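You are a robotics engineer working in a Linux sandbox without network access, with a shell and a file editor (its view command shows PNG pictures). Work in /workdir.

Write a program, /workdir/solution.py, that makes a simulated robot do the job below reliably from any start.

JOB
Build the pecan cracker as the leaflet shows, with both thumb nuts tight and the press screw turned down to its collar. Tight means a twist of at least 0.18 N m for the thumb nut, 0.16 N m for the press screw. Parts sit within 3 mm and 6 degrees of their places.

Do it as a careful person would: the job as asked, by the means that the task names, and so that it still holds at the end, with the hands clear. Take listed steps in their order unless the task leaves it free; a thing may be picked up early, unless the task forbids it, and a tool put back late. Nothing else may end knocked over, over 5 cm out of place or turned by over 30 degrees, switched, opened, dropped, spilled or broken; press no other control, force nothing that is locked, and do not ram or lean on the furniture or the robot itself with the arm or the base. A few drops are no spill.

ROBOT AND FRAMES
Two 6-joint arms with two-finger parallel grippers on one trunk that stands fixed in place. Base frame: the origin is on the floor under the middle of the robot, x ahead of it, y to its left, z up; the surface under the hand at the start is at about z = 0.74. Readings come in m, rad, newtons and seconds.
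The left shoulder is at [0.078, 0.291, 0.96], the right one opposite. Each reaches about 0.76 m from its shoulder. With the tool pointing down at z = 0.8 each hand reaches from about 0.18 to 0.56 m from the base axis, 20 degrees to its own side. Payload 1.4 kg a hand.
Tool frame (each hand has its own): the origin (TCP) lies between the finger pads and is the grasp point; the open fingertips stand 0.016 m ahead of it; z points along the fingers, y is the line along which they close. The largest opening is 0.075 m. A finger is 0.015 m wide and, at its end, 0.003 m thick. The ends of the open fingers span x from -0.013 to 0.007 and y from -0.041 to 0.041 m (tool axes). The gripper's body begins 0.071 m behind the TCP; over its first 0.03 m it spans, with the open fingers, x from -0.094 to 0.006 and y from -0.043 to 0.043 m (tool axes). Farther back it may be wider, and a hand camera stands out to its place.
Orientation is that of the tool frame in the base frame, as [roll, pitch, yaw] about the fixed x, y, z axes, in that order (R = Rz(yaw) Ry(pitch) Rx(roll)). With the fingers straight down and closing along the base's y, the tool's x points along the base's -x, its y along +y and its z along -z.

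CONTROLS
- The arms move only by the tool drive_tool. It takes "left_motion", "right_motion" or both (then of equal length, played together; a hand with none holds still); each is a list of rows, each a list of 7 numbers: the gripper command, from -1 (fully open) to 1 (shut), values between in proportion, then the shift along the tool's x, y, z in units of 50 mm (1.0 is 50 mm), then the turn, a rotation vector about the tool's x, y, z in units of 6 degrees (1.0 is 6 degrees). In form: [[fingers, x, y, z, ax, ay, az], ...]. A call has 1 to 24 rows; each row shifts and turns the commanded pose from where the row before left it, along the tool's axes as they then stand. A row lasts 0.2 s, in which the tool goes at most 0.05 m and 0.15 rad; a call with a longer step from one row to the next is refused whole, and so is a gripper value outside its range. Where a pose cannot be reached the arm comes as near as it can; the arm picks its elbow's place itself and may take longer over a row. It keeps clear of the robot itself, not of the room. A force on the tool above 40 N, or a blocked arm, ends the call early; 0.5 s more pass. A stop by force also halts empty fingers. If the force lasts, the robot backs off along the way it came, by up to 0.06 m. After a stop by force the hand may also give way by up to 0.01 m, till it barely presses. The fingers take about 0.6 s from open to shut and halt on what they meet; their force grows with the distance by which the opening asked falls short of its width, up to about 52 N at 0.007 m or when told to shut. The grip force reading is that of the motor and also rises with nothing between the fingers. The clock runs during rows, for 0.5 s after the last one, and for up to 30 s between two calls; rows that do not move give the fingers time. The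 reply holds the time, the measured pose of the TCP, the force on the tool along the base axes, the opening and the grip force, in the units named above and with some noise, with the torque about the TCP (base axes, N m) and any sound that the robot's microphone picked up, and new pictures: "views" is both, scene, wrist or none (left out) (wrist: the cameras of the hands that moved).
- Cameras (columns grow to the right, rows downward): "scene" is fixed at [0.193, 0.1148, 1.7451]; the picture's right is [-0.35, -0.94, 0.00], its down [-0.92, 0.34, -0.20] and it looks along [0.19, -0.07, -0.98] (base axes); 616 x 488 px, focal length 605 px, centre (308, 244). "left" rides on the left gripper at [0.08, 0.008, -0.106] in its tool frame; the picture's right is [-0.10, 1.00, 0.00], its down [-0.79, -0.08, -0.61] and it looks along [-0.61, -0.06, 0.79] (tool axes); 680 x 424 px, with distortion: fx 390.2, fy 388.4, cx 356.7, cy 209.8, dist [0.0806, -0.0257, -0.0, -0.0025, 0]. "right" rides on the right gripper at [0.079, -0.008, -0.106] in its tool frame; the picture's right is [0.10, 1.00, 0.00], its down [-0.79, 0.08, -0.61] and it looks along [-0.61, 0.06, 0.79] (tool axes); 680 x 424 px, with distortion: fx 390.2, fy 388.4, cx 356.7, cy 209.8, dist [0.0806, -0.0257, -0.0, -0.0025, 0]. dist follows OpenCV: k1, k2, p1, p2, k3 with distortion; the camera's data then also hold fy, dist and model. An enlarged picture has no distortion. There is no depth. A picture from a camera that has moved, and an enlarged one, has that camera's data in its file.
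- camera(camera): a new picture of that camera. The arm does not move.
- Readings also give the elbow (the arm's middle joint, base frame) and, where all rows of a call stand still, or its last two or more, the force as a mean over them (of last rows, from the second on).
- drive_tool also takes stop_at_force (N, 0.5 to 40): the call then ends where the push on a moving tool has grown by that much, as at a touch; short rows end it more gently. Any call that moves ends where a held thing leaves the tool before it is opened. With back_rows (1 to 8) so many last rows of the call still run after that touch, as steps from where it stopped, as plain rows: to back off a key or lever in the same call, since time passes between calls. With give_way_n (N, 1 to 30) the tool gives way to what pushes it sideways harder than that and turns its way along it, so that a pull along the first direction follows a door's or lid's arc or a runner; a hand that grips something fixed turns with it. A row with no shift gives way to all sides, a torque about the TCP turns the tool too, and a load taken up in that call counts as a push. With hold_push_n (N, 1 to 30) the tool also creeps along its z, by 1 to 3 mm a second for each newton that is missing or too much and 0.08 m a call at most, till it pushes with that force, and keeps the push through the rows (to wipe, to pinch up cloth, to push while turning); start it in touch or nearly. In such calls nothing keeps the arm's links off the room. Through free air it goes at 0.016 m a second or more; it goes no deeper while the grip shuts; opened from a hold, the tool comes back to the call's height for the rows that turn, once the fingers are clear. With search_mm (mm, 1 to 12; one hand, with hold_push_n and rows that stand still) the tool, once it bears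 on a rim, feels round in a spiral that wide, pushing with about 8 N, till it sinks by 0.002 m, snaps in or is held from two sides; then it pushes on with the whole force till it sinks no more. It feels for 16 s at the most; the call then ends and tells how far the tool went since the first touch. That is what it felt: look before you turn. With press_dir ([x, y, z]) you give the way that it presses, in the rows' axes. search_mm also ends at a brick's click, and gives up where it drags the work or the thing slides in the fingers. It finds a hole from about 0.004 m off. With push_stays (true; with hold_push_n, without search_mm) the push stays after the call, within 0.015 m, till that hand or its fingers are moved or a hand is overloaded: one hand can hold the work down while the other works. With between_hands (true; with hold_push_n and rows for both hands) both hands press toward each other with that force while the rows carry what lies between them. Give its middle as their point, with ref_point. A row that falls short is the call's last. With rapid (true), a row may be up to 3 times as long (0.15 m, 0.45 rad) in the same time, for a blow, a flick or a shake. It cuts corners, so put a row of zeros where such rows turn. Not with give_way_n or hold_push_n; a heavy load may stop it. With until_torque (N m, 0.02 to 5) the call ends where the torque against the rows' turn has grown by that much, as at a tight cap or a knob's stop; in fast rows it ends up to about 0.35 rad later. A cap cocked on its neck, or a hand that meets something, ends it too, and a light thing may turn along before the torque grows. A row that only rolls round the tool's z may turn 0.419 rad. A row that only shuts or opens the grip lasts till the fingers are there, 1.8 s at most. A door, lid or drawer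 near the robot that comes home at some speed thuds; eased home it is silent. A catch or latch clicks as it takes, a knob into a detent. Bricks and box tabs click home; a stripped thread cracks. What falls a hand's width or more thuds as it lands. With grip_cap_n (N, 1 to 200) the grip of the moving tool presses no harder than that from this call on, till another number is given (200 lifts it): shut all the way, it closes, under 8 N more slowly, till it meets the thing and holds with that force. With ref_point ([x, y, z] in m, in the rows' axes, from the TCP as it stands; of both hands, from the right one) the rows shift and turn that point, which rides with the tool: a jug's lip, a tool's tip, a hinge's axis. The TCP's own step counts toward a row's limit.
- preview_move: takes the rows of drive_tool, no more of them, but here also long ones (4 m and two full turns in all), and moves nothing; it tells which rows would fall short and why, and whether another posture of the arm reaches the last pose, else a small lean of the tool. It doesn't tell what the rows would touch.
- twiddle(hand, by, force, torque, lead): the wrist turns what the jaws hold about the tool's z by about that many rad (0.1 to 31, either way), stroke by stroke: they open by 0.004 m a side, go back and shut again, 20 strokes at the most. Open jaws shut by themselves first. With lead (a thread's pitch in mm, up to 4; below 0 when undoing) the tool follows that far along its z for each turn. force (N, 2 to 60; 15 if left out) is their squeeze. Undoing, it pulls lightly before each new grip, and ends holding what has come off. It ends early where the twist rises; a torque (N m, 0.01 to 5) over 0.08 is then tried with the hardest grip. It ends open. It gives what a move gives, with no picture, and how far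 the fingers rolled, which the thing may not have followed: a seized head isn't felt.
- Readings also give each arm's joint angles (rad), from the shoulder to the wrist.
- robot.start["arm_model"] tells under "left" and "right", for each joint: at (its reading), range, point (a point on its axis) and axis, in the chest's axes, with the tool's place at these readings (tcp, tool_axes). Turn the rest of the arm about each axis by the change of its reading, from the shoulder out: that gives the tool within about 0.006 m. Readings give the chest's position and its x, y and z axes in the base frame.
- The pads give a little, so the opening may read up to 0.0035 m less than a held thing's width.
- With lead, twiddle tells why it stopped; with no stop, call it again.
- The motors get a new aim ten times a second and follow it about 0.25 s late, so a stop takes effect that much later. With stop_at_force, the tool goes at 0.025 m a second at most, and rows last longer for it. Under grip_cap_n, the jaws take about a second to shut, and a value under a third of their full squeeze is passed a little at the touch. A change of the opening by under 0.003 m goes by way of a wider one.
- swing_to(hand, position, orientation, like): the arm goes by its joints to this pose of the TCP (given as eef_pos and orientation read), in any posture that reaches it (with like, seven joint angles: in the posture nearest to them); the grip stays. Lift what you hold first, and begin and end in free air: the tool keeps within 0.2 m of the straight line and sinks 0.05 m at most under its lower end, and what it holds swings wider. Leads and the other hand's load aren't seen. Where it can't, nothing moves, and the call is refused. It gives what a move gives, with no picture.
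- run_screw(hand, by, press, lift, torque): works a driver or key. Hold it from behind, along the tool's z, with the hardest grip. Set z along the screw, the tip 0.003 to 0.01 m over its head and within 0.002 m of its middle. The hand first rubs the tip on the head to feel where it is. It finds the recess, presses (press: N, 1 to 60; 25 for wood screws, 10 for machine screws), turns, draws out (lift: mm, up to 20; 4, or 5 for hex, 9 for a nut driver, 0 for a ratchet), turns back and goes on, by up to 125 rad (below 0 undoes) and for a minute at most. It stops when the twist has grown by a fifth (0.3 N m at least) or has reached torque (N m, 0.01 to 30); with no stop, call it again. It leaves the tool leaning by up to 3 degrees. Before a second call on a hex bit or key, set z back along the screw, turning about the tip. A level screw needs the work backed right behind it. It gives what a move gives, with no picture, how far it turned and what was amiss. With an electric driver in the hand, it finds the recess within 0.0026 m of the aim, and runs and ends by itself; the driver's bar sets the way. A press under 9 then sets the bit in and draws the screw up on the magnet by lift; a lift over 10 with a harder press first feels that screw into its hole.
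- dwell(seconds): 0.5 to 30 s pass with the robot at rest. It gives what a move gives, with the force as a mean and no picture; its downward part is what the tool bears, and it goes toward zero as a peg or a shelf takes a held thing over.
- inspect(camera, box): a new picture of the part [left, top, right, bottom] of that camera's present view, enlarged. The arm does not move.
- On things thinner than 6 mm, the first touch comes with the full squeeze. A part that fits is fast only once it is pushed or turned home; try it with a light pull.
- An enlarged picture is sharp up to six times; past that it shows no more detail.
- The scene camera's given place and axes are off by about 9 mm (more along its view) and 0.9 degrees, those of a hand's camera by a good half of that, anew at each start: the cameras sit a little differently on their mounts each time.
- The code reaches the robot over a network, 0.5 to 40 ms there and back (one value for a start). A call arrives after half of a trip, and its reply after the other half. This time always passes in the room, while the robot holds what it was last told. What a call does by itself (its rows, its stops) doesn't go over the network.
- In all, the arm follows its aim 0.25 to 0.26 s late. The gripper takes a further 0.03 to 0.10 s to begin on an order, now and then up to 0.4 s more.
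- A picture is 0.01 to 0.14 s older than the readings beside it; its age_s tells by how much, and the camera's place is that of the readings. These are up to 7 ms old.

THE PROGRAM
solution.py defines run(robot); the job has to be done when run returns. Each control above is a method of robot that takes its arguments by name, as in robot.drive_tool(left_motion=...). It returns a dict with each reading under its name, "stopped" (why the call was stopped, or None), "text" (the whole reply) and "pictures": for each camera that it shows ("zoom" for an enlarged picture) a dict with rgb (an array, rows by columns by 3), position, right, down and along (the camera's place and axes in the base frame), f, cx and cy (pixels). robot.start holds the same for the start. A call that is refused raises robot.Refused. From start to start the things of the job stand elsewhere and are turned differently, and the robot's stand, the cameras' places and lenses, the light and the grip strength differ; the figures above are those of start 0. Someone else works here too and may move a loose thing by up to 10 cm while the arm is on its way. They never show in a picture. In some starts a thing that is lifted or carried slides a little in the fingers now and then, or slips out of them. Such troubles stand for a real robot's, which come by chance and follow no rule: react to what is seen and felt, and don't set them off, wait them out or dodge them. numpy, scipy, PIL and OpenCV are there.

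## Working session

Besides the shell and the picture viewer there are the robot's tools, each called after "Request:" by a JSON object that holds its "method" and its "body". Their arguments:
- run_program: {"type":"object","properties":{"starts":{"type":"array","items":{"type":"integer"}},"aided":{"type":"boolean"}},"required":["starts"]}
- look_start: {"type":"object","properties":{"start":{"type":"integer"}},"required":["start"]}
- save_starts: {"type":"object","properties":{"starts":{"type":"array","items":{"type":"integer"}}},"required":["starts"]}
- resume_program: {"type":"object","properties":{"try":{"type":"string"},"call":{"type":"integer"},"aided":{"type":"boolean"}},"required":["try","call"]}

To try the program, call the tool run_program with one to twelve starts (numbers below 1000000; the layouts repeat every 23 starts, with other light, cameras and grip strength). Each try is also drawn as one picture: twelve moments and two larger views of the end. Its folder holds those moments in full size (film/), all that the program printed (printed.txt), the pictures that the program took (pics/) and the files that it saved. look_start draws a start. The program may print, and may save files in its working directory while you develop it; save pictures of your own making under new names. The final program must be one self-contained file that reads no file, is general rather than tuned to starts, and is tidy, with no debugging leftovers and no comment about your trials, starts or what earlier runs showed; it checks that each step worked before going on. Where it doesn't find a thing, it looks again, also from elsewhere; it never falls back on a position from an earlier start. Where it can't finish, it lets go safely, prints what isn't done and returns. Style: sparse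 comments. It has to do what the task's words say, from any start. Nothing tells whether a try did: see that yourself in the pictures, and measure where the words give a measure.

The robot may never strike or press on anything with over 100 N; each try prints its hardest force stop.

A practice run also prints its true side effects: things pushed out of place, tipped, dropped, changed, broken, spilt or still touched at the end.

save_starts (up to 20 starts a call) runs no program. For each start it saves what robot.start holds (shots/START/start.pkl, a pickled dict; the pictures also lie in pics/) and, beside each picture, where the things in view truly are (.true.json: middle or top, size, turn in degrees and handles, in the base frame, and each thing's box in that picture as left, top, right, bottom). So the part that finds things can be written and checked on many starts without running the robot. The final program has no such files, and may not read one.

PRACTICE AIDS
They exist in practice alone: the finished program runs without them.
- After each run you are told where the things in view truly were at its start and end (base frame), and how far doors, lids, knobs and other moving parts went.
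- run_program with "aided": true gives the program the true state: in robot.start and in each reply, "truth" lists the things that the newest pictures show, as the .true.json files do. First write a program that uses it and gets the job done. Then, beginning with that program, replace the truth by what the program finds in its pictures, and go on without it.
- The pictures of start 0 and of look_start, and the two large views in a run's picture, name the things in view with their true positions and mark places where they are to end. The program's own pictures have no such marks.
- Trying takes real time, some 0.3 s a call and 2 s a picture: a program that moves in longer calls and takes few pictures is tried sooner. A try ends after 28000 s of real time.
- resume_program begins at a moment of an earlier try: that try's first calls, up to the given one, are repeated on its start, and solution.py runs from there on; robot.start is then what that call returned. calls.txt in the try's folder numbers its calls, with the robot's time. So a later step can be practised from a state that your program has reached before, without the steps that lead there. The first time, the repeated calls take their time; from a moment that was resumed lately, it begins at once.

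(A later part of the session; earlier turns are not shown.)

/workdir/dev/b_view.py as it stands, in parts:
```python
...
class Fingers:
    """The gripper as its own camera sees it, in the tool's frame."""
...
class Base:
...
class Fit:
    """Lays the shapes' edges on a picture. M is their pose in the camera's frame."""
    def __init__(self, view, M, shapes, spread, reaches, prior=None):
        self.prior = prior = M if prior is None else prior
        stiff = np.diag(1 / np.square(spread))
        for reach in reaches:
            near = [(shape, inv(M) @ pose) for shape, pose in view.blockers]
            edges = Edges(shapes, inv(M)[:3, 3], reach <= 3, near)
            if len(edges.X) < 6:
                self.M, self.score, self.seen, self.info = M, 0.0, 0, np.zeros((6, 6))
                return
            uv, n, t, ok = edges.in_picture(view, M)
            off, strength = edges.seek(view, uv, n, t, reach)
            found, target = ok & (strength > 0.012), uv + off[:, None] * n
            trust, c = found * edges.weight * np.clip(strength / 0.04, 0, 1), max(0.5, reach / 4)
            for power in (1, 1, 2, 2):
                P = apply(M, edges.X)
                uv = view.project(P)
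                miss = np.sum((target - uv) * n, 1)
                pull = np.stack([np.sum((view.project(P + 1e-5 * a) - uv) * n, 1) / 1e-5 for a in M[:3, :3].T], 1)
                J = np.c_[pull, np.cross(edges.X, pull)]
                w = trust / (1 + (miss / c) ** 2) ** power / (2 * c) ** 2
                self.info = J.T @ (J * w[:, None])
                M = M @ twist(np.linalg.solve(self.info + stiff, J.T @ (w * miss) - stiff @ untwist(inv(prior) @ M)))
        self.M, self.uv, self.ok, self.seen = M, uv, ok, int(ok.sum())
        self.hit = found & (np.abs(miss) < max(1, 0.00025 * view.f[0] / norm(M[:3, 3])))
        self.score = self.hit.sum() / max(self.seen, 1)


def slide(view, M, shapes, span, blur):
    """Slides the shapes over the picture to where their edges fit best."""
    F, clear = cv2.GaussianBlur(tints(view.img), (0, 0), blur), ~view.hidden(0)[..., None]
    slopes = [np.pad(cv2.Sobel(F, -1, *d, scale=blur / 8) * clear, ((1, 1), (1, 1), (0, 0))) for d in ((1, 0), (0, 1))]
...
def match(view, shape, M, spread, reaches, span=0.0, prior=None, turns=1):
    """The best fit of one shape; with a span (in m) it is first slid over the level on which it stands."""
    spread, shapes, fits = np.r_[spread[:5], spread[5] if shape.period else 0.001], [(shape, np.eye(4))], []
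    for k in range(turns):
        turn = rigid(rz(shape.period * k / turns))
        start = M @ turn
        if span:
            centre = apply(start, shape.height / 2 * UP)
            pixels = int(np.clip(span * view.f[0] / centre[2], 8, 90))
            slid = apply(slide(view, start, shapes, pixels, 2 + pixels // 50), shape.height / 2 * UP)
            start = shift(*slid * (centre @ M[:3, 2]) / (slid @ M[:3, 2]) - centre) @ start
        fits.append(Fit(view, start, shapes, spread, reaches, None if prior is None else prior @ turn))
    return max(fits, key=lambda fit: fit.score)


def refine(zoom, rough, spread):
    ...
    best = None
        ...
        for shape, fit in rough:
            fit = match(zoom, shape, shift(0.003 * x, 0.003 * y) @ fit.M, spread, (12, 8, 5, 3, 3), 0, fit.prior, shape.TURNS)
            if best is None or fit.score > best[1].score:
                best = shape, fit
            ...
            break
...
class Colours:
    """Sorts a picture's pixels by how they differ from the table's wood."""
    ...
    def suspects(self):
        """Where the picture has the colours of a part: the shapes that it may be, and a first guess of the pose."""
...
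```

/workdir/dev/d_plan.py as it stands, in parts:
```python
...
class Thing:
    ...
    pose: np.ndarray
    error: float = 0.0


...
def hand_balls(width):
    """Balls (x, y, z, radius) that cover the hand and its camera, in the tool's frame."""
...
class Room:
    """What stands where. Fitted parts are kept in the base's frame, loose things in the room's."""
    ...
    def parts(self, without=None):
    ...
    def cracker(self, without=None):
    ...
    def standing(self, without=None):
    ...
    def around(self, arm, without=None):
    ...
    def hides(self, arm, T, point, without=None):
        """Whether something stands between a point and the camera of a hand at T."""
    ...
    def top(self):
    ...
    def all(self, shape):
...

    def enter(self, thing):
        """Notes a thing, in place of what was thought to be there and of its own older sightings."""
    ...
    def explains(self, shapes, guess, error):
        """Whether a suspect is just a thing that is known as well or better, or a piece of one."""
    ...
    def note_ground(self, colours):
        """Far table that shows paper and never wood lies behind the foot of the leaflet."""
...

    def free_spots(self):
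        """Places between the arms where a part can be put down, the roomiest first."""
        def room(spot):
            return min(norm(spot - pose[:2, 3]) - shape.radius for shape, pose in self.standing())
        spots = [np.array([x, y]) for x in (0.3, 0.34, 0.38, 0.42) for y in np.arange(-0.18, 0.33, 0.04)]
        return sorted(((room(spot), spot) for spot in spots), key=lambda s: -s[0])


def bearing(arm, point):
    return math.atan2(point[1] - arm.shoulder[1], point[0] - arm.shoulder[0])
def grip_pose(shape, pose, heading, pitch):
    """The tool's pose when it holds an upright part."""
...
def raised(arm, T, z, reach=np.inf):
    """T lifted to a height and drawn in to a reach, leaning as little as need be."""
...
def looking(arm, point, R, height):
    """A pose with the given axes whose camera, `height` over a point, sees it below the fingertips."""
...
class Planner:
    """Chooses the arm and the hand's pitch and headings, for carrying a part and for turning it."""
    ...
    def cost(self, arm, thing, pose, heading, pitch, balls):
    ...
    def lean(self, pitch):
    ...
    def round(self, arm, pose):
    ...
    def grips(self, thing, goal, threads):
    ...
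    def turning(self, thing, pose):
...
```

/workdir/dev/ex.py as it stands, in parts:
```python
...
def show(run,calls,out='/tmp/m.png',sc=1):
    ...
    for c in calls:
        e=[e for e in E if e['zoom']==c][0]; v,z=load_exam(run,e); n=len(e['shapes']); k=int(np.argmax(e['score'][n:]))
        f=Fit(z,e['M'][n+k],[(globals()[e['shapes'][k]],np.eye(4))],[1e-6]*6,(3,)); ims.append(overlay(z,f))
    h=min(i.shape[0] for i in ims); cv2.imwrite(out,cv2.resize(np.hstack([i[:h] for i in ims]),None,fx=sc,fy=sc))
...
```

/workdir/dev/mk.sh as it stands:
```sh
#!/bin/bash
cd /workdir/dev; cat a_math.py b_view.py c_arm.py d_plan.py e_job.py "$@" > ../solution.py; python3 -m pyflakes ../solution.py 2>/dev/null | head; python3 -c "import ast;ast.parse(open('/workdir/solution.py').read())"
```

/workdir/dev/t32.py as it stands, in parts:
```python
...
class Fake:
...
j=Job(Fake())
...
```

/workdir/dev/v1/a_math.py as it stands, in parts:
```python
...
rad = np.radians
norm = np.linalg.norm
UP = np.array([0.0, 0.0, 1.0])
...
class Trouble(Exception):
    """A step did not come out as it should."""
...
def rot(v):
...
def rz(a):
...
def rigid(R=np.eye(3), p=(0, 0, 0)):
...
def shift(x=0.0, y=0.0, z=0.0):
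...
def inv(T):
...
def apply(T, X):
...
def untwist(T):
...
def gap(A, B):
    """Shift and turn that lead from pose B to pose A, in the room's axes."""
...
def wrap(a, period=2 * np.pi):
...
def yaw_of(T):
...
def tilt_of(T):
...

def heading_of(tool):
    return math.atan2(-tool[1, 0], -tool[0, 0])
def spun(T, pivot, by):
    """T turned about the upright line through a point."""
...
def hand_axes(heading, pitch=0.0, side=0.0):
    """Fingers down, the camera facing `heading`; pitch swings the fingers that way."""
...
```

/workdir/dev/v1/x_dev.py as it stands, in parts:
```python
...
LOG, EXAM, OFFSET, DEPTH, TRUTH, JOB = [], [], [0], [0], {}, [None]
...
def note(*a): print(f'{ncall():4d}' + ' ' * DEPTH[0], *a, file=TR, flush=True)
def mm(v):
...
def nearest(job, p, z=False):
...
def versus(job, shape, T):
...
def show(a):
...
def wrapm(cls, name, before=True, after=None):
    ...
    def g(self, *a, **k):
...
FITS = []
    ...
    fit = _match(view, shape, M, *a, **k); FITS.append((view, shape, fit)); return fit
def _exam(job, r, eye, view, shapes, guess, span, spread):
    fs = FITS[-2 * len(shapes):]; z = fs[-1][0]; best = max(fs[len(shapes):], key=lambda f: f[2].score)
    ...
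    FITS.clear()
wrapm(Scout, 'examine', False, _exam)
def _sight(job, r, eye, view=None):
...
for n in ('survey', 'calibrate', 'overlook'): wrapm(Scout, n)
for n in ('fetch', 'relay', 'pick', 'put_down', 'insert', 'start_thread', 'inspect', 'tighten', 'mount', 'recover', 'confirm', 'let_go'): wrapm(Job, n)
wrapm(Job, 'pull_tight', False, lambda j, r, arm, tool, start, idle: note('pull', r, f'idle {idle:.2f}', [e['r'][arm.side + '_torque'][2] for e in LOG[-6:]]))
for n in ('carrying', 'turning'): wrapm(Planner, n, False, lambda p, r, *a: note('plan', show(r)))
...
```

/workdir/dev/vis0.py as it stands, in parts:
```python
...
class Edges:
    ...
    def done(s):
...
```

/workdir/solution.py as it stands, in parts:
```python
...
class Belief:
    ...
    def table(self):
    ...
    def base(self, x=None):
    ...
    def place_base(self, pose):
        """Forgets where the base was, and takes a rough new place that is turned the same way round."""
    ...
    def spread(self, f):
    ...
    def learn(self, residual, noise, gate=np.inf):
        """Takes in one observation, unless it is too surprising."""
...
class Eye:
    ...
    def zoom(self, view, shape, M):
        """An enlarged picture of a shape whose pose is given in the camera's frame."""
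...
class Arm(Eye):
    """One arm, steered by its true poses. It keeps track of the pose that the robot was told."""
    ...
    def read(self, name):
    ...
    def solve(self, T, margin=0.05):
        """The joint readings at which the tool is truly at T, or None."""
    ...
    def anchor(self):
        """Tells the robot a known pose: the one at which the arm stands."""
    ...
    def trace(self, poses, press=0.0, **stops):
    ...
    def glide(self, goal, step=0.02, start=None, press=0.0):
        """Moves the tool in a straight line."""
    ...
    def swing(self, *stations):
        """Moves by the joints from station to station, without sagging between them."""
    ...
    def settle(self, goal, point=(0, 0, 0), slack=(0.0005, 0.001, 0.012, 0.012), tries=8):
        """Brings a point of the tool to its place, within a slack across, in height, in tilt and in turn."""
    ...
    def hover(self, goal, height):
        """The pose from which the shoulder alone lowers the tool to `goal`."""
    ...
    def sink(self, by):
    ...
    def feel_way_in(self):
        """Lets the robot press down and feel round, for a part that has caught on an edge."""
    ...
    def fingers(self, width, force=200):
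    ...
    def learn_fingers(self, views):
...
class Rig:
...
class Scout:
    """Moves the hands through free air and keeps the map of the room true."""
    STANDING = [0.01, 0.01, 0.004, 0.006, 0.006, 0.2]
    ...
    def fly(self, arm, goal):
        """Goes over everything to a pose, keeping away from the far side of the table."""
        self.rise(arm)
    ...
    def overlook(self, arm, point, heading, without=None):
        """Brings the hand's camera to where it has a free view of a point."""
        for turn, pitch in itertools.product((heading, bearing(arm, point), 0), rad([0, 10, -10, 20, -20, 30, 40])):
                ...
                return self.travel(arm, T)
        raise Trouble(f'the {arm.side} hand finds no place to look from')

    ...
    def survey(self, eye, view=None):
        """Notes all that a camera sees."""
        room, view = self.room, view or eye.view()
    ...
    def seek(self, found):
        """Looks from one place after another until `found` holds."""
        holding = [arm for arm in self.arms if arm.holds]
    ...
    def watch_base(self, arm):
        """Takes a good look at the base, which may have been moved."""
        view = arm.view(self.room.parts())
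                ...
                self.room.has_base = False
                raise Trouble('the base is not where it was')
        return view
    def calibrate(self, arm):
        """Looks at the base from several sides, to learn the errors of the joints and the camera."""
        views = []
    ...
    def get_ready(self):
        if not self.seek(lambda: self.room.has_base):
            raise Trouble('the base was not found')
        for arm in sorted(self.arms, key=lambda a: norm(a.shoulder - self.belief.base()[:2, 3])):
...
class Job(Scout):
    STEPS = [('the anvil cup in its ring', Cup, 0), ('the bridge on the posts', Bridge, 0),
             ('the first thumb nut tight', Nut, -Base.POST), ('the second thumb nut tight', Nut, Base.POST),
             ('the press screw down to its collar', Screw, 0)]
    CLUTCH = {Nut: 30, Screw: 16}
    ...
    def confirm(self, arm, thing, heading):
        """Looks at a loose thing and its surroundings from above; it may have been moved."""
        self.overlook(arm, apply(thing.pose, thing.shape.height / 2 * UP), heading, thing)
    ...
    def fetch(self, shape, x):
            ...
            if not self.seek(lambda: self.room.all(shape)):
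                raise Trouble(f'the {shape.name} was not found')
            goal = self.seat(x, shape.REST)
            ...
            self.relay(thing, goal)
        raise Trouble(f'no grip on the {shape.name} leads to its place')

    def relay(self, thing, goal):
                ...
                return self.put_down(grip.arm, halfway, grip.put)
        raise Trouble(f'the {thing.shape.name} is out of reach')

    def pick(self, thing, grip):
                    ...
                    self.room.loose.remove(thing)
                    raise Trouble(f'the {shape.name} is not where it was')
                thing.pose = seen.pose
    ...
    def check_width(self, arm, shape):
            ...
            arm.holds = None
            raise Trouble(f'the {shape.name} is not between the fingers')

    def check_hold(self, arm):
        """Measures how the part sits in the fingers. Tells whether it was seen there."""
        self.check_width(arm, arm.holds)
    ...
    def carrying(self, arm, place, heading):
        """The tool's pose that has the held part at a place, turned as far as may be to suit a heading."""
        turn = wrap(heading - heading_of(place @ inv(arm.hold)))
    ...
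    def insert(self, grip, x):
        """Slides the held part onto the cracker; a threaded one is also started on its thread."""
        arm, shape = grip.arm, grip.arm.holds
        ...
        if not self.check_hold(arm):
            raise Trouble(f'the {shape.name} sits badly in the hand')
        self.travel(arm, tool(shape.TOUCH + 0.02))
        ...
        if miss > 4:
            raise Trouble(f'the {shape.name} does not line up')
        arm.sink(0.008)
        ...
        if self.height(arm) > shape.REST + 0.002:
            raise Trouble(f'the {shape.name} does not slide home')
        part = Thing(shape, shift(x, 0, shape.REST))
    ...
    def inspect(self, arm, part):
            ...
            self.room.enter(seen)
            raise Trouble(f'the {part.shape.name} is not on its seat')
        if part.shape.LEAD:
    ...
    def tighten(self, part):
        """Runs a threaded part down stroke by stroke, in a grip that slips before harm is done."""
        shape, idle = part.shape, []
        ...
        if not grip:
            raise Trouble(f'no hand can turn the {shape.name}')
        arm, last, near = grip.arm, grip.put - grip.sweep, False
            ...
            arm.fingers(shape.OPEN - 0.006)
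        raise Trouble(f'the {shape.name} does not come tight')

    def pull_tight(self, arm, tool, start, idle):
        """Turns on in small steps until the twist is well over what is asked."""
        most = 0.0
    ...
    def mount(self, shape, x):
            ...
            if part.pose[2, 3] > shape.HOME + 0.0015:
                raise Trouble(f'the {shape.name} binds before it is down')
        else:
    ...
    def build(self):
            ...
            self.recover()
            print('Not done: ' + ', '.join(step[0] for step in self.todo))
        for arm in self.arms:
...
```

```bash
cd /workdir/dev; cat > e_job.py <<'E'


# ---------------------------------------------------------------- finding things

class Scout:
    """Moves the hands through free air and keeps the map of the room true."""
    STANDING = [0.01, 0.01, 0.004, 0.006, 0.006, 0.2]
    HELD = [0.003, 0.003, 0.003, 0.05, 0.05, 0.1]
    FITTED = [0.0015, 0.0015, 0.004, 0.03, 0.03, 0.2]
    GOOD = 0.55
    # Survey stations: x, y, z, heading, pitch. The right arm takes their mirror images.
    TOUR = [(0.34, 0.3, 1.02, -0.5, 0.1), (0.22, 0.3, 0.97, 0, -0.2), (0.22, 0.08, 0.97, 0, -0.2), (0.34, 0.2, 1.02, 0.5, 0.1),
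            (0.42, 0.2, 1.02, -1, 0.2), (0.46, 0.1, 1.02, 0, 0.3), (0.46, 0.34, 1.02, 0, 0.3), (0.34, 0.3, 1.02, 1, 0.1)]
    # Calibration views of the base: turn, pitch, side lean.
    DANCE = [(0, 0.15, 0), (-0.6, 0.1, 0.15), (-1.2, 0, -0.2), (-0.4, -0.1, -0.2),
             (0.5, 0.25, 0.2), (1.2, 0, 0.15), (0.6, -0.1, -0.1), (0.1, 0.3, 0)]

    def __init__(self, robot):
        self.rig = Rig(robot)
        self.belief, self.arms = self.rig.belief, list(self.rig.arms.values())
        self.room, self.calibrated = Room(self.belief), []

    def ceiling(self, arm):
        return self.room.top() + Fingers.END + 0.03 + (arm.holds.HOLD if arm.holds else 0)

    def rise(self, arm):
        if arm.pose()[2, 3] < self.ceiling(arm) - 0.008:
            arm.glide(raised(arm, arm.pose(), self.ceiling(arm)), 0.012)

    def fly(self, arm, goal):
        """Goes over everything to a pose, keeping away from the far side of the table."""
        self.rise(arm)
        z, here = self.ceiling(arm), arm.pose()
        stations = [raised(arm, T, z, 0.44) for T in (here, goal) if norm(T[:2, 3] - arm.shoulder) > 0.46
                    and abs(bearing(arm, goal[:3, 3]) - bearing(arm, here[:3, 3])) > 0.2]
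        arm.swing(*(arm.solve(T) for T in (*stations, raised(arm, goal, z))))
        if goal[2, 3] < z and norm(gap(goal, arm.pose())[:2]) < 0.02:
            arm.glide(goal, 0.012)
        if norm(gap(goal, arm.pose())[:3]) > 0.025:
            raise Trouble(f'the {arm.side} arm did not get there')

    def park(self, arm):
        if not arm.parked:
            side = np.sign(arm.shoulder[1])
            self.fly(arm, rigid(hand_axes(0.8 * side), (0.22, 0.47 * side, 0.96)))
            arm.parked = True

    def make_way(self, arm):
        for other in self.arms:
            if other is not arm:
                self.park(other)

    def travel(self, arm, goal):
        self.make_way(arm)
        self.fly(arm, goal)

    def overlook(self, arm, point, heading, without=None):
        """Brings the hand's camera to where it has a free view of a point."""
        for turn, pitch in itertools.product((heading, bearing(arm, point), 0), rad([0, 10, -10, 20, -20, 30, 40])):
            R = hand_axes(turn, pitch)
            T = looking(arm, point, R, self.ceiling(arm) + (R @ arm.mount[:3, 3])[2] - point[2])
            if arm.solve(T) is not None and not self.room.hides(arm, T, point, without):
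                return self.travel(arm, T)
        raise Trouble(f'the {arm.side} hand finds no place to look from')

    def examine(self, eye, view, shapes, guesses, spans, spread):
        """Which of the shapes is near one of the guesses, and where exactly; None if none is."""
        camera = eye.camera()
        rough = [(shape, max((match(view, shape, inv(camera) @ guess, spread, (8, 6, 4, 3, 2), span, None, (shape.TURNS + 1) // 2)
                              for guess in guesses for span in spans), key=Fit.merit)) for shape in shapes]
        best = max((fit for _, fit in rough), key=Fit.merit)
        if best.merit() > 0.2:
            shape, fit = refine(eye.zoom(view, shapes[0], best.M), rough, spread)
            if fit.merit() > self.GOOD:
                return Thing(shape, camera @ fit.M, eye)
        return None

    def identify(self, eye, view, shapes, guess, span):
        thing = self.examine(eye, view, shapes, [guess], [span], self.STANDING)
        if thing:
            thing.pose = upright(thing.pose)
        return thing

    def survey(self, eye, view=None):
        """Notes all that a camera sees."""
        room, view = self.room, view or eye.view()
        view.blockers = eye.blockers(room.parts() * room.has_base)
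        colours = Colours(view, eye.camera(), self.belief.table)
        room.note_ground(colours)
        for shapes, guess in colours.suspects():
            if room.explains(shapes, guess, eye.ERROR) or Base in shapes and room.has_base:
                continue
            thing = Thing(Block, guess, eye) if Block in shapes else self.identify(eye, view, shapes, guess, 0.012)
            if thing and thing.shape is Base:
                self.belief.place_base(thing.pose)
                room.has_base = bool(self.sight(eye))
            elif thing:
                room.enter(thing)

    def seek(self, found):
        """Looks from one place after another until `found` holds."""
        holding = [arm for arm in self.arms if arm.holds]
        if not found():
            for arm in self.arms:
                self.park(arm)
            self.survey(self.rig.scene)
        for arm, (x, y, z, heading, pitch) in itertools.product(holding or self.arms, self.TOUR):
            if not found():
                side = np.sign(arm.shoulder[1])
                self.travel(arm, rigid(hand_axes(side * heading, pitch), (x, side * y, z)))
                self.survey(arm)
        return found()

    def sight(self, eye, view=None):
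        """Learns from a picture of the base. Tells whether it was where it should be; None if too little shows."""
        belief, view = self.belief, view or eye.view(self.room.parts())
        M = inv(eye.camera()) @ belief.base()
        doubt = np.sqrt(np.diag(belief.spread(lambda x: untwist(inv(M) @ inv(eye.camera(x)) @ belief.base(x)))))
        if doubt[:3].max() > 0.002:
            fit = match(view, Base, M, [0.01] * 3 + [0.05] * 3, (14, 10, 6, 4, 3, 2, 2), 3 * doubt[:2].max())
        else:
            fit = match(view, Base, M, 4 * doubt, (4, 3, 2, 2))
        if fit.seen < 15 or fit.seen < 40 and fit.score < self.GOOD:
            return None
        noise = np.linalg.inv(fit.info + 100 * np.eye(6)) + np.diag([1e-4] * 3 + [5e-4] * 3) ** 2
        return bool(fit.score > self.GOOD
                    and belief.learn(lambda x: untwist(inv(fit.M) @ inv(eye.camera(x)) @ belief.base(x)), noise, 60))

    def watch_base(self, arm):
        """Takes a good look at the base, which may have been moved."""
        view = arm.view(self.room.parts())
        if not self.sight(arm, view):
            self.belief.place_base(self.belief.base())
            if not self.sight(arm, view):
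                self.room.has_base = False
                raise Trouble('the base is not where it was')
        return view

    def calibrate(self, arm):
        """Looks at the base from several sides, to learn the errors of the joints and the camera."""
        views = []
        for turn, pitch, side in self.DANCE:
            point = apply(self.belief.base(), 0.04 * UP)
            for more in np.arange(0, 0.6, 0.1):
                R = rz(bearing(arm, point)) @ rot([0, -more, 0]) @ hand_axes(turn, pitch, side)
                T = looking(arm, point, R, max(0.25, self.ceiling(arm) + (R @ arm.mount[:3, 3])[2] - point[2]))
                if arm.solve(T) is not None:
                    self.travel(arm, T)
                    views.append(self.watch_base(arm))
                    if len(views) > 3:
                        self.survey(arm, views[-1])
                    break
        if views:
            arm.learn_fingers(views)
        self.calibrated.append(arm)

    def get_ready(self):
        if not self.seek(lambda: self.room.has_base):
            raise Trouble('the base was not found')
        for arm in sorted(self.arms, key=lambda a: norm(a.shoulder - self.belief.base()[:2, 3])):
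            if arm not in self.calibrated:
                self.calibrate(arm)


# ---------------------------------------------------------------- taking and putting down

class Porter(Scout):
    """Finds the loose parts, takes them and puts them down."""

    def __init__(self, robot):
        super().__init__(robot)
        self.planner, self.grip = Planner(self), None

    def confirm(self, arm, thing, heading):
        """Looks at a loose thing and its surroundings from above; it may have been moved."""
        self.overlook(arm, apply(thing.pose, thing.shape.height / 2 * UP), heading, thing)
        self.room.loose.remove(thing)
        view = arm.view(self.room.cracker())
        seen = self.identify(arm, view, [Cup, Nut] if thing.shape in (Cup, Nut) else [thing.shape], thing.pose, 0.01 + thing.error)
        if seen:
            self.room.enter(seen)
        self.survey(arm, view)
        return seen if seen in self.room.all(thing.shape) else None

    def fetch(self, shape, goal):
        """Takes a part in a grip that can bring it to `goal`, if need be by way of a free spot."""
        for _ in range(5):
            if not self.seek(lambda: self.room.all(shape)):
                raise Trouble(f'the {shape.name} was not found')
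            thing = min(self.room.all(shape), key=lambda t: norm(t.pose[:2, 3] - goal[:2, 3]))
            grip = min(self.planner.grips(thing, goal, shape.LEAD), key=lambda g: g.cost, default=None)
            arm = grip.arm if grip else min(self.arms, key=lambda a: norm(a.shoulder - thing.pose[:2, 3]))
            thing = self.confirm(arm, thing, grip.take if grip else bearing(arm, thing.pose[:3, 3]))
            if not thing:
                continue
            grip = self.planner.carrying(thing, goal, shape.LEAD)
            if grip:
                return self.pick(thing, grip)
            self.relay(thing, goal)
        raise Trouble(f'no grip on the {shape.name} leads to its place')

    def relay(self, thing, goal):
        for spot in self.room.free_spots()[:8]:
            halfway = rigid(goal[:3, :3], spot)
            grip = self.planner.carrying(thing, halfway, False)
            if grip:
                self.pick(thing, grip)
                return self.put_down(grip.arm, halfway, grip.put)
        raise Trouble(f'the {thing.shape.name} is out of reach')

    def pick(self, thing, grip):
        arm, shape = grip.arm, thing.shape
        clear = shape.height - shape.HOLD + 0.012

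        def tool(up):
            heading = grip.take - (wrap(grip.take - yaw_of(thing.pose), shape.period) if shape is Screw else 0)
            return shift(z=up) @ grip_pose(shape, thing.pose, heading, grip.pitch)

        def hidden(T):
            return self.room.hides(arm, T, apply(thing.pose, shape.HOLD * UP), thing)

        def look(span):
            seen = self.identify(arm, arm.view(self.room.around(arm, thing)), [shape], thing.pose, span)
            if not seen:
                self.room.loose.remove(thing)
                raise Trouble(f'the {shape.name} is not where it was')
            thing.pose = seen.pose

        arm.fingers(shape.OPEN)
        if thing.eye is not arm or hidden(tool(clear)):
            self.overlook(arm, apply(thing.pose, shape.height / 2 * UP), grip.take, thing)
            look(0.02)
        self.travel(arm, tool(clear))
        if not hidden(tool(clear)):
            look(0.012)
        arm.settle(tool(clear), slack=(0.002, 0.004, 0.03, 0.08), tries=3)
        arm.glide(tool(0.003), 0.006)
        if not hidden(tool(0)):
            look(0)
        if arm.settle(tool(0), slack=(0.0008, 0.0008, 0.01, 0.03), tries=5) > 7:
            raise Trouble(f'the fingers do not get round the {shape.name}')
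        arm.fingers(0)
        self.room.loose.remove(thing)
        arm.holds, arm.hold, self.grip = shape, inv(arm.pose()) @ thing.pose, grip
        self.check_width(arm, shape)
        arm.glide(shift(z=0.03) @ arm.pose(), 0.006)

    def check_width(self, arm, shape):
        if abs(arm.width - shape.WIDTH) > 0.006:
            arm.holds = None
            raise Trouble(f'the {shape.name} is not between the fingers')

    def check_hold(self, arm):
        """Measures how the part sits in the fingers. Tells whether it was seen there."""
        self.check_width(arm, arm.holds)
        view, tool = arm.view(self.room.standing()), arm.pose()
        view.blockers.pop()
        slid = [tool @ rigid(rot(a * axis)) @ arm.hold for axis in np.eye(3)[1:] for a in (-0.15, 0.15)]
        seen = (self.examine(arm, view, [arm.holds], [tool @ arm.hold], [0], self.HELD)
                or self.examine(arm, view, [arm.holds], [tool @ arm.hold, *slid], [0.008], self.HELD))
        if seen:
            arm.hold = inv(tool) @ seen.pose
        return bool(seen)

    def carrying(self, arm, place, heading):
        """The tool's pose that has the held part at a place, turned as far as may be to suit a heading."""
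        turn = wrap(heading - heading_of(place @ inv(arm.hold)))
        return place @ rigid(rz(round(turn / np.pi) * np.pi if arm.holds is Bridge else turn)) @ inv(arm.hold)

    def let_go(self, arm, shape):
        arm.anchor()
        arm.holds = None
        arm.fingers(shape.OPEN - 0.006)
        arm.glide(shift(z=0.03) @ arm.pose(), 0.006)

    def put_down(self, arm, place, heading):
        shape = arm.holds
        self.travel(arm, self.carrying(arm, shift(z=0.02) @ place, heading))
        self.check_hold(arm)
        goal = self.carrying(arm, place, heading)
        arm.glide(arm.hover(goal, 0.008), 0.005)
        arm.settle(arm.hover(goal, 0.006), arm.hold[:3, 3], (0.003, 0.002, 0.008, 0.05))
        arm.sink(0.011)
        self.room.enter(Thing(shape, rigid(rz(yaw_of(arm.pose() @ arm.hold)), place[:3, 3]), arm))
        self.let_go(arm, shape)

    def set_aside(self, arm):
        """Puts the held part down on a free spot."""
        held, balls = Thing(arm.holds, arm.pose() @ arm.hold), hand_balls(arm.holds.OPEN)
        places = [(rigid(rz(yaw_of(held.pose) + heading - heading_of(arm.pose())), spot), heading)
                  for spot in self.room.free_spots()[:8] for heading in self.planner.round(arm, shift(*spot))[::2]]
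        self.put_down(arm, *min(places, key=lambda p: self.planner.cost(arm, held, *p, self.grip.pitch, balls)))


# ---------------------------------------------------------------- the job

class Job(Porter):
    STEPS = [('the anvil cup in its ring', Cup, 0), ('the bridge on the posts', Bridge, 0),
             ('the first thumb nut tight', Nut, -Base.POST), ('the second thumb nut tight', Nut, Base.POST),
             ('the press screw down to its collar', Screw, 0)]
    CLUTCH = {Nut: 30, Screw: 16}
    IDLE, TIGHT = 0.1, 0.3

    def __init__(self, robot):
        super().__init__(robot)
        self.todo = self.STEPS

    def seat(self, x, z):
        return self.belief.base() @ shift(x, 0, z)

    def height(self, arm):
        return (arm.pose() @ arm.hold)[2, 3] - self.belief.table

    def approach(self, arm, x, heading):
        self.overlook(arm, self.seat(x / 2, 0.06)[:3, 3], heading)
        self.watch_base(arm)

    def insert(self, grip, x):
        """Slides the held part onto the cracker; a threaded one is also started on its thread."""
        arm, shape = grip.arm, grip.arm.holds

        def tool(z):
            return self.carrying(arm, self.seat(x, z), grip.put)

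        self.approach(arm, x, grip.put)
        if not self.check_hold(arm):
            raise Trouble(f'the {shape.name} sits badly in the hand')
        self.travel(arm, tool(shape.TOUCH + 0.02))
        if self.sight(arm) is False:
            raise Trouble('the base is not where it was')
        arm.glide(tool(shape.TOUCH + 0.007), 0.004)
        self.check_hold(arm)
        for _ in range(3):
            self.sight(arm)
            before = arm.q
            miss = arm.settle(arm.hover(tool(shape.TOUCH), 0.004), arm.hold[:3, 3],
                              (0.0005, 0.0012, 0.01, 0.006 if shape is Bridge else 0.05), 5)
            if arm.q is before:
                break
        if miss > 4:
            raise Trouble(f'the {shape.name} does not line up')
        arm.sink(0.008)
        if self.height(arm) < shape.TOUCH - 0.0015:
            arm.glide(tool(shape.REST - 0.0015), 0.002, tool(shape.TOUCH - 0.004), press=2)
        if self.height(arm) > shape.REST + 0.002:
            arm.feel_way_in()
        self.check_width(arm, shape)
        if self.height(arm) > shape.REST + 0.002:
            raise Trouble(f'the {shape.name} does not slide home')
        if shape.LEAD:
            self.start_thread(arm, tool(shape.REST), self.seat(x, 0)[:3, 3], grip.sweep)
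        self.room.fitted.append(Thing(shape, shift(x, 0, shape.REST)))
        self.let_go(arm, shape)

    def start_thread(self, arm, tool, pivot, sweep):
        """Turns the held part with a light press; a light pull then shows whether the thread has taken."""
        turns = [spun(tool, pivot, -a) for a in np.linspace(0, sweep, math.ceil(sweep / 0.143) + 1)[1:]]
        turns = list(itertools.takewhile(lambda T: arm.solve(T, 0.03) is not None, turns))
        if not turns:
            raise Trouble(f'the {arm.side} hand cannot turn there')
        arm.trace(turns, press=4)
        before = self.height(arm)
        arm.glide(shift(z=0.007) @ turns[-1], 0.002, turns[-1])
        if self.height(arm) > before + 0.004:
            raise Trouble(f'the thread of the {arm.holds.name} has not taken')
        arm.glide(turns[-1], 0.002)

    def inspect(self, arm, part):
        """Where a fitted part is seen, in the base's frame; None if it does not show."""
        view = arm.view(self.room.parts())
        self.sight(arm, view)
        view.blockers = arm.blockers(self.room.cracker(part))
        seen = self.examine(arm, view, [part.shape], [self.belief.base() @ part.pose], [0, 0.006], self.FITTED)
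        return inv(self.belief.base()) @ seen.pose if seen else None

    def check_seat(self, arm, part):
        """A part that is seen off its seat counts as loose again."""
        self.overlook(arm, (self.belief.base() @ part.pose)[:3, 3], self.grip.put, part)
        pose = self.inspect(arm, part)
        if pose is not None and (norm(gap(pose, part.pose)[:3]) > 0.003 or tilt_of(pose) > rad(5)):
            self.room.fitted.remove(part)
            self.room.enter(Thing(part.shape, upright(self.belief.base() @ pose), arm))
            raise Trouble(f'the {part.shape.name} is not on its seat')

    def tighten(self, part, x):
        """Runs a threaded part down stroke by stroke, in a grip that slips before harm is done."""
        shape = part.shape
        grip = self.planner.turning(part, self.belief.base() @ part.pose)
        if not grip:
            raise Trouble(f'no hand can turn the {shape.name}')
        arm, last, near = grip.arm, grip.put - grip.sweep, False

        def tool(heading):
            return grip_pose(shape, self.belief.base() @ part.pose, heading, grip.pitch)

        def first():
            flats = yaw_of(self.belief.base() @ part.pose)
            return grip.put + 0.1 - ((grip.put + 0.1 - flats) % shape.period if shape is Screw else 0.1)

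        def now():
            return last + grip.sweep / 2 + wrap(heading_of(arm.pose()) - last - grip.sweep / 2)

        def arc_to(heading):
            return [tool(h) for h in np.linspace(now(), heading, math.ceil(abs(heading - now()) / 0.143) + 1)[1:]]

        def look():
            pose = self.inspect(arm, part)
            if pose is not None and norm(pose[:2, 3] - [x, 0]) < 0.003:
                part.pose = upright(pose)

        arm.fingers(shape.OPEN - 0.006)
        self.approach(arm, x, grip.put)
        self.travel(arm, shift(z=0.025) @ tool(first()))
        look()
        arm.glide(tool(first()), 0.005)
        for count in range(round(30 * np.pi / grip.sweep)):
            if near or count % 4 == 1:
                look()
            if count:
                arm.trace(arc_to(first()))
            arm.settle(tool(first()), slack=(0.0012, 0.0012, 0.025, 0.06), tries=3)
            arm.fingers(0, 200 if near else self.CLUTCH[shape])
            self.check_width(arm, shape)
            start = now()
            if near and self.pull_tight(arm, tool, start):
                self.let_go(arm, shape)
                return look()
            if near:
                near = False
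            else:
                free = arm.trace(arc_to(last), 3 * (part.pose[2, 3] > shape.REST - 0.0005), until_torque=0.25)
                near = not free or arm.read('torque')[2] > self.IDLE + 0.13 or part.pose[2, 3] < shape.HOME
            turned = start - now()
            part.pose = part.pose @ rigid(rz(-turned), -shape.LEAD * turned / (2 * np.pi) * UP)
            arm.anchor()
            arm.fingers(shape.OPEN - 0.006)
        raise Trouble(f'the {shape.name} does not come tight')

    def pull_tight(self, arm, tool, start):
        """Turns on in small steps until the twist is well over what is asked."""
        most = 0.0
        for step in range(1, 16):
            arm.trace([tool(start - rad(1.2) * step)])
            most = max(most, arm.read('torque')[2] - self.IDLE)
            if most > self.TIGHT or step > 4 and most < 0.08:
                break
        return most > 0.8 * self.TIGHT

    def mount(self, shape, x):
        self.get_ready()
        if not self.room.seated(shape, x):
            if not (self.grip and self.grip.arm.holds):
                self.fetch(shape, self.seat(x, shape.REST))
            self.insert(self.grip, x)
        part = self.room.seated(shape, x)
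        if shape.LEAD:
            self.tighten(part, x)
            if part.pose[2, 3] > shape.HOME + 0.002:
                raise Trouble(f'the {shape.name} binds before it is down')
        else:
            self.check_seat(self.grip.arm, part)

    def recover(self, arm, keep):
        """Gets a hand back into free air; unless told to keep it, it puts down what it holds."""
        if not arm.parked:
            arm.anchor()
            if arm.holds and arm.width < 0.6 * arm.holds.WIDTH:
                arm.holds = None
            if not arm.holds:
                arm.fingers(min(max(arm.width + 0.014, 0.04), Arm.OPENING))
            self.rise(arm)
        if arm.holds and not keep:
            self.set_aside(arm)

    def attempt(self, step, *arguments):
        try:
            step(*arguments)
        except (Trouble, self.rig.robot.Refused, np.linalg.LinAlgError) as trouble:
            print(f'Setback: {trouble}')
            return False
        return True

    def build(self):
        setbacks = 0
        while self.todo and setbacks < 6:
            if self.attempt(self.mount, *self.todo[0][1:]):
                self.todo, setbacks = self.todo[1:], 0
            else:
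                setbacks += 1
                for arm in self.arms:
                    self.attempt(self.recover, arm, setbacks % 3 > 0)
        for arm in self.arms:
            self.attempt(self.park, arm)
        if self.todo:
            print('Not done: ' + ', '.join(step[0] for step in self.todo))


def run(robot):
    job = Job(robot)
    for arm in job.arms:
        arm.anchor()
    job.build()
E
python3 - <<'E'
def rep(a,b):
    global s
    assert s.count(a)==1,(s.count(a),a); s=s.replace(a,b)
s=open('a_math.py').read()
rep('''def heading_of(''','''def upright(T):
    return rigid(rz(yaw_of(T)), T[:3, 3])


def heading_of(''')
open('a_math.py','w').write(s)
s=open('b_view.py').read()
rep('''        self.score = self.hit.sum() / max(self.seen, 1)
''','''        self.score = self.hit.sum() / max(self.seen, 1)

    def merit(self):
        """The score, lessened where few edge points show."""
        return self.score * min(self.seen / 45, 1)
''')
rep("return max(fits, key=lambda fit: fit.score)","return max(fits, key=Fit.merit)")
rep("if best is None or fit.score > best[1].score:","if best is None or fit.merit() > best[1].merit():")
open('b_view.py','w').write(s)
s=open('d_plan.py').read()
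rep('''    error: float = 0.0
''','''    eye: Eye = None

    @property
    def error(self):
        return self.eye.ERROR
''')
rep('''    def enter(self''','''    def seated(self, shape, x):
        return next((t for t in self.fitted if t.shape is shape and abs(t.pose[0, 3] - x) < 0.01), None)

    def enter(self''')
old=s[s.index("    def free_spots("):s.index("def bearing(")]
rep(old,'''    def free_spots(self):
        """Places on the table where a part can be put down; first those that are roomy and between the arms."""
        def merit(spot):
            return min(0.11, *(norm(spot[:2] - pose[:2, 3]) - shape.radius for shape, pose in self.standing())) - 0.2 * abs(spot[1])
        spots = [np.array([x, y, self.belief.table]) for x in (0.3, 0.34, 0.38, 0.42) for y in np.arange(-0.18, 0.33, 0.04)]
        return sorted(spots, key=merit, reverse=True)


''')
open('d_plan.py','w').write(s)

s=open('x_dev.py').read()
old=s[s.index("def _exam("):s.index("wrapm(Scout, 'examine'")]
rep(old,'''REF = []
_refine = refine
def refine(zoom, rough, spread):
    r = _refine(zoom, rough, spread); REF.append((zoom, rough, r)); return r
def _exam(job, r, eye, view, shapes, guesses, spans, spread):
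    guess = guesses[0]
    if REF:
        z, rough, (shape, fit) = REF.pop(); T = eye.camera() @ fit.M
        note('exam', eye.side, ' '.join(f'{s.__name__}:{f.score:.2f}/{f.seen}' for s, f in rough + [(shape, fit)]), 'OK' if r else 'NO', T[:3, 3] * 1e3, 'd', mm(gap(T, guess)), versus(job, shape, T))
        EXAM.append(dict(view=view.call, zoom=z.call, side=eye.side, shapes=[s.__name__ for s in shapes], shape=shape.__name__, cam=eye.camera(), guess=guess, guesses=guesses, spans=spans, spread=spread, M=fit.M, score=fit.score,
                     blockers=[(s.__name__ if isinstance(s, type) else eye.width, p) for s, p in view.blockers], truth=nearest(job, apply(T, shape.height / 2 * UP), True), ok=bool(r)))
    else: note('exam', eye.side, shapes[0].__name__, 'nothing', f'{max(f.merit() for v, s, f in FITS):.2f}', guess[:3, 3] * 1e3)
    FITS.clear()
''')
rep("for n in ('fetch', 'relay', 'pick', 'put_down', 'insert', 'start_thread', 'inspect', 'tighten', 'mount', 'recover', 'confirm', 'let_go'): wrapm(Job, n)",
    "for n in ('fetch', 'relay', 'pick', 'put_down', 'set_aside', 'insert', 'start_thread', 'tighten', 'mount', 'recover', 'confirm', 'let_go', 'check_seat'): wrapm(Job, n)\nwrapm(Job, 'inspect', False, lambda j, r, arm, part: note('inspect', 'model', part.pose[:3, 3] * 1e3, 'seen', None if r is None else mm(untwist(r))))")
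rep("lambda j, r, arm, tool, start, idle: note('pull', r, f'idle {idle:.2f}', [e['r'][arm.side + '_torque'][2] for e in LOG[-6:]])","lambda j, r, arm, tool, start: note('pull', r, [e['r'][arm.side + '_torque'][2] for e in itertools.takewhile(lambda e: 'grip_cap_n' not in e['kw'], LOG[::-1])][::-1])")
open('x_dev.py','w').write(s)
s=open('ex.py').read()
rep("""n=len(e['shapes']); k=int(np.argmax(e['score'][n:]))
        f=Fit(z,e['M'][n+k],[(globals()[e['shapes'][k]],np.eye(4))],[1e-6]*6,(3,))""","""
        f=Fit(z,e['M'],[(globals()[e['shape']],np.eye(4))],[1e-6]*6,(3,))""")
open('ex.py','w').write(s)
E
./mk.sh x_dev.py; wc -l ../solution.py; cat t32.py | head -30
```

```text
1866 ../solution.py
exec(open('ld.py').read())
class Fake:
    start=START
    def preview_move(self,**k): return dict(text='every row is in reach')
L=pickle.load(open('layouts.pkl','rb'))
N={'anvil cup':Cup,'cracker bridge':Bridge,'thumb nut':Nut,'press screw':Screw,'oak block':Block}
def sh(g): return 'NONE' if g is None else f'{g.cost:4.1f} {g.arm.side[0]} p{np.degrees(g.pitch):.0f} {np.degrees(g.take):.0f}>{np.degrees(g.put):.0f}/{np.degrees(g.sweep):.0f}'
for s,th in L.items():
    j=Job(Fake()); t0=time.time()
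    for t in th:
        T=rigid(rz(rad(t['yaw']+30*('screw' in t['name']))),[*t['centre'][:2],.74])
        if t['name']=='cracker base': j.belief.place_base(T); j.room.has_base=True
        elif t['name'] in N: j.room.loose.append(Thing(N[t['name']],T))
    out=[]
    for name,shape,x in j.STEPS:
        goal=j.seat(x,shape.REST); th_=min(j.room.all(shape),key=lambda t:norm(t.pose[:2,3]-goal[:2,3]))
        g=j.planner.carrying(th_,goal,shape.LEAD); j.room.loose.remove(th_); p=Thing(shape,shift(x,0,shape.REST)); j.room.fitted.append(p)
        out.append(sh(g)+(' ['+sh(j.planner.turning(p,goal))+']' if shape.LEAD else ''))
    print(s,' | '.join(out),f'{time.time()-t0:.0f}s')
j=Job(Fake())
for x,y,h,p in j.TOUR: print(j.arms[0].solve(rigid(hand_axes(h,p),(x,y,1.02))) is not None)
```

```bash
cd /workdir/dev; python3 - <<'E'
def rep(a,b):
    global s
    assert s.count(a)==1,(s.count(a),a); s=s.replace(a,b)
s=open('e_job.py').read()
rep('''        if shape.LEAD:
            self.start_thread(arm, tool(shape.REST), self.seat(x, 0)[:3, 3], grip.sweep)
        self.room.fitted.append(Thing(shape, shift(x, 0, shape.REST)))
        self.let_go(arm, shape)
''','''        seated, arm.holds = tool(shape.REST), None
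        self.room.fitted.append(Thing(shape, shift(x, 0, shape.REST)))
        if shape.LEAD and not self.start_thread(arm, seated, self.seat(x, 0)[:3, 3], grip.sweep):
            arm.holds = self.room.fitted.pop().shape
            raise Trouble(f'the thread of the {shape.name} has not taken')
        self.let_go(arm, shape)
''')
old=s[s.index("    def start_thread("):s.index("    def inspect(")]
rep(old,'''    def start_thread(self, arm, tool, pivot, sweep):
        """Turns the gripped part with a light press; a light pull then tells whether the thread has taken."""
        turns = [spun(tool, pivot, -a) for a in np.linspace(0, sweep, math.ceil(sweep / 0.143) + 1)[1:]]
        turns = list(itertools.takewhile(lambda T: arm.solve(T, 0.03) is not None, turns)) or [tool]
        arm.trace(turns, press=4)
        before = self.height(arm)
        arm.glide(shift(z=0.007) @ turns[-1], 0.002, turns[-1])
        if self.height(arm) > before + 0.004:
            return False
        arm.glide(turns[-1], 0.002)
        return True

''')
open('e_job.py','w').write(s)
s=open('t32.py').read()
rep("j=Job(Fake()); t0=time.time()","j=Job(Fake()); t0=time.time(); j.make_way=lambda a:None")
open('t32.py','w').write(s)
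E
./mk.sh x_dev.py; timeout 500 python3 t32.py | cut -c1-250
```

```text
0  6.1 l p7 -50>-6/0 |  1.2 l p14 14>-13/0 |  4.7 l p21 -54>37/150 [ 3.4 l p7 57>57/180] |  3.9 l p7 -88>71/180 [ 3.0 l p14 71>71/180] |  2.9 l p14 297>44/150 [ 3.5 l p14 14>14/120] 18s
1  6.0 r p14 89>12/0 |  1.4 l p14 49>9/0 |  3.6 l p14 -74>60/180 [ 3.2 l p14 60>60/180] |  3.6 r p7 65>116/180 [ 3.3 r p7 116>116/180] |  4.2 r p28 407>102/120 [ 3.6 l p14 5>5/120] 21s
2  5.4 l p21 1>12/0 |  1.8 l p14 92>282/0 |  4.2 l p7 -70>78/180 [ 3.3 l p14 78>78/180] |  3.6 l p14 -73>84/180 [ 3.4 l p14 84>84/180] |  2.8 l p14 12>72/180 [ 2.3 l p14 72>72/180] 18s
3  9.1 r p-8 20>32/0 |  1.7 l p14 -49>41/0 | 11.3 l p-8 -28>66/90 [ 3.0 r p14 140>140/180] |  3.3 r p14 14>124/180 [ 3.0 r p14 124>124/180] |  5.6 r p7 330>112/180 [ 2.0 r p14 122>122/180] 20s
4  5.5 r p21 66>51/0 |  1.5 l p14 88>316/0 |  3.6 l p14 -80>51/180 [ 3.0 l p14 51>51/180] |  3.9 l p21 -73>55/150 [ 3.7 l p21 55>55/150] |  6.2 r p35 39>91/90 [ 3.5 l p14 28>28/120] 19s
5  6.1 l p21 -88>-99/0 |  1.5 r p21 68>345/0 |  4.7 r p7 79>105/180 [ 3.2 r p14 115>115/180] | 12.1 l p7 -87>56/180 [ 3.3 r p14 128>128/180] |  2.3 r p14 317>112/180 [ 2.1 r p14 112>112/180] 22s
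6  6.2 l p14 -63>-36/0 |  1.2 l p14 6>326/0 |  4.0 l p14 -90>37/150 [ 3.6 l p14 37>37/150] |  9.7 l p41 -14>51/150 [ 4.6 l p21 51>51/120] |  7.9 l p41 -28>24/120 [ 3.6 l p21 34>34/120] 15s
7  5.5 l p21 54>-44/0 |  1.8 l p14 -73>50/0 |  4.9 l p21 -35>69/180 [ 3.3 l p14 69>69/180] |  4.2 l p21 -73>64/180 [ 3.4 l p14 64>64/180] |  3.3 l p28 310>66/180 [ 2.3 l p14 76>76/180] 17s
8  5.9 l p21 16>-50/0 |  1.9 l p21 72>19/0 |  6.3 l p28 -97>63/180 [ 3.4 l p14 63>63/180] | 10.4 r p41 87>72/90 [ 9.9 r p41 72>72/90] |  4.9 l p28 298>30/120 [ 4.2 l p28 30>30/120] 15s
9  6.2 l p21 -89>-63/0 |  2.2 r p14 64>78/0 |  3.8 r p14 84>135/180 [ 3.1 r p14 135>135/180] |  5.3 r p28 61>119/180 [ 3.0 r p14 119>119/180] |  2.4 r p14 317>127/180 [ 2.0 r p14 127>127/180] 24s
10  6.1 r p21 58>66/0 |  2.0 l p21 -10>275/0 |  3.8 l p14 -65>59/180 [ 3.4 l p14 59>59/180] | 10.7 l p41 -97>10/90 [10.2 l p41 10>10/90] |  9.6 r p41 441>76/90 [ 5.0 l p35 29>29/120] 16s
11  6.4 l p35 -14>-93/0 |  3.6 r p35 6>67/0 |  3.9 r p7 -53>120/180 [ 3.3 r p14 120>120/180] |  3.9 r p21 22>113/180 [ 3.4 r p14 113>113/180] |  4.4 r p35 -11>116/180 [ 2.2 r p14 116>116/180] 12s
Traceback (most recent call last):
  File "/workdir/dev/t32.py", line 21, in <module>
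    for x,y,h,p in j.TOUR: print(j.arms[0].solve(rigid(hand_axes(h,p),(x,y,1.02))) is not None)
        ^^^^^^^
ValueError: too many values to unpack (expected 4)
```

Request:
{"method": "run_program", "body": {"starts": [0,3,6,7], "aided": true}}

```text
start 0: the program ran to its end; ended at 1308 s after 686 calls; force stops 0; side effects: none; picture: runs/025_start0/film.png
truly, at the start (base frame, m): cracker base middle [0.471, 0.098, 0.798], turned -101.0 degrees; anvil cup middle [0.337, 0.141, 0.753], turned 105.0 degrees; cracker bridge middle [0.448, 0.326, 0.752], turned 106.0 degrees; thumb nut middle [0.237, -0.135, 0.748], turned -167.0 degrees; thumb nut middle [0.29, -0.171, 0.748], turned -50.0 degrees; press screw middle [0.28, -0.006, 0.777], turned 147.0 degrees; oak block middle [0.405, -0.19, 0.76], turned -90.0 degrees; cracker leaflet middle [0.709, 0.162, 0.873], turned -96.0 degrees
truly, at the end (base frame, m): cracker base middle [0.471, 0.098, 0.798], turned -101.0 degrees; anvil cup middle [0.47, 0.098, 0.771], turned 39.0 degrees; cracker bridge middle [0.471, 0.098, 0.843], turned 79.0 degrees; thumb nut middle [0.482, 0.157, 0.855], turned -25.0 degrees; thumb nut middle [0.459, 0.039, 0.855], turned 38.0 degrees; press screw middle [0.471, 0.098, 0.857], turned -107.0 degrees; oak block middle [0.405, -0.19, 0.76], turned -90.0 degrees
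Setback: the anvil cup is not where it was

start 3: the program ran to its end; ended at 574 s after 333 calls; force stops 0; side effects: none; picture: runs/025_start3/film.png
truly, at the start (base frame, m): cracker base middle [0.376, -0.011, 0.798], turned -49.0 degrees; anvil cup middle [0.201, 0.083, 0.753], turned 128.0 degrees; cracker bridge middle [0.443, 0.168, 0.752], turned -139.0 degrees; thumb nut middle [0.526, -0.187, 0.748], turned -115.0 degrees; thumb nut middle [0.205, -0.056, 0.748], turned 88.0 degrees; press screw middle [0.217, -0.194, 0.777], turned 120.0 degrees; oak block middle [0.405, -0.24, 0.76], turned -90.0 degrees; cracker leaflet middle [0.639, 0.132, 0.873], turned -87.0 degrees
truly, at the end (base frame, m): cracker base middle [0.376, -0.011, 0.798], turned -49.0 degrees; anvil cup middle [0.376, -0.012, 0.771], turned 140.0 degrees; cracker bridge middle [0.443, 0.168, 0.752], turned -139.0 degrees; thumb nut middle [0.526, -0.187, 0.748], turned -115.0 degrees; thumb nut middle [0.205, -0.056, 0.748], turned 88.0 degrees; press screw middle [0.217, -0.194, 0.777], turned 120.0 degrees; oak block middle [0.405, -0.24, 0.76], turned -90.0 degrees; berry sprig middle [0.488, 0.656, 0.786], turned -90.0 degrees; gilded pecan sprig middle [0.562, 0.656, 0.786], turned -90.0 degrees
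Setback: the anvil cup is not on its seat
Setback: the anvil cup was not found
Setback: the anvil cup was not found
Setback: the anvil cup was not found
Setback: the anvil cup was not found
Setback: the anvil cup was not found
Not done: the anvil cup in its ring, the bridge on the posts, the first thumb nut tight, the second thumb nut tight, the press screw down to its collar

start 6: the program ran to its end; ended at 520 s after 310 calls; force stops 0; side effects: none; picture: runs/025_start6/film.png
truly, at the start (base frame, m): cracker base middle [0.497, 0.086, 0.798], turned 57.0 degrees; anvil cup middle [0.357, 0.019, 0.753], turned 15.0 degrees; cracker bridge middle [0.424, 0.336, 0.752], turned -83.0 degrees; thumb nut middle [0.315, 0.085, 0.748], turned -169.0 degrees; thumb nut middle [0.599, -0.059, 0.748], turned 93.0 degrees; press screw middle [0.429, -0.219, 0.777], turned -178.0 degrees; oak block middle [0.505, -0.14, 0.76], turned -90.0 degrees
truly, at the end (base frame, m): cracker base middle [0.497, 0.086, 0.798], turned 57.0 degrees; anvil cup middle [0.495, 0.088, 0.775], turned 44.0 degrees; cracker bridge middle [0.424, 0.336, 0.752], turned -83.0 degrees; thumb nut middle [0.315, 0.085, 0.748], turned -169.0 degrees; thumb nut middle [0.599, -0.059, 0.748], turned 93.0 degrees; press screw middle [0.429, -0.219, 0.777], turned -178.0 degrees
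Setback: the left arm was stopped in row 11 (left hand): the held thing left the tool; the commanded pose is now the measured one
Setback: the anvil cup was not found
Setback: the anvil cup was not found
Setback: the anvil cup was not found
Setback: the anvil cup was not found
Setback: the anvil cup was not found
Not done: the anvil cup in its ring, the bridge on the posts, the first thumb nut tight, the second thumb nut tight, the press screw down to its collar

start 7: the program ran to its end; ended at 1270 s after 654 calls; force stops 0; side effects: none; picture: runs/025_start7/film.png
truly, at the start (base frame, m): cracker base middle [0.43, 0.136, 0.798], turned -44.0 degrees; anvil cup middle [0.321, 0.367, 0.753], turned -103.0 degrees; cracker bridge middle [0.486, 0.356, 0.752], turned 13.0 degrees; thumb nut middle [0.512, -0.017, 0.748], turned -163.0 degrees; thumb nut middle [0.363, -0.096, 0.748], turned -58.0 degrees; press screw middle [0.479, -0.102, 0.777], turned -20.0 degrees; oak block middle [0.455, -0.19, 0.76], turned -90.0 degrees
truly, at the end (base frame, m): cracker base middle [0.43, 0.136, 0.798], turned -44.0 degrees; anvil cup middle [0.429, 0.136, 0.771], turned 156.0 degrees; cracker bridge middle [0.43, 0.135, 0.843], turned 136.0 degrees; thumb nut middle [0.386, 0.177, 0.855], turned -90.0 degrees; thumb nut middle [0.473, 0.094, 0.855], turned 63.0 degrees; press screw middle [0.43, 0.135, 0.857], turned 97.0 degrees; berry sprig middle [0.538, 0.706, 0.786], turned -90.0 degrees; oak block middle [0.455, -0.19, 0.76], turned -90.0 degrees
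```

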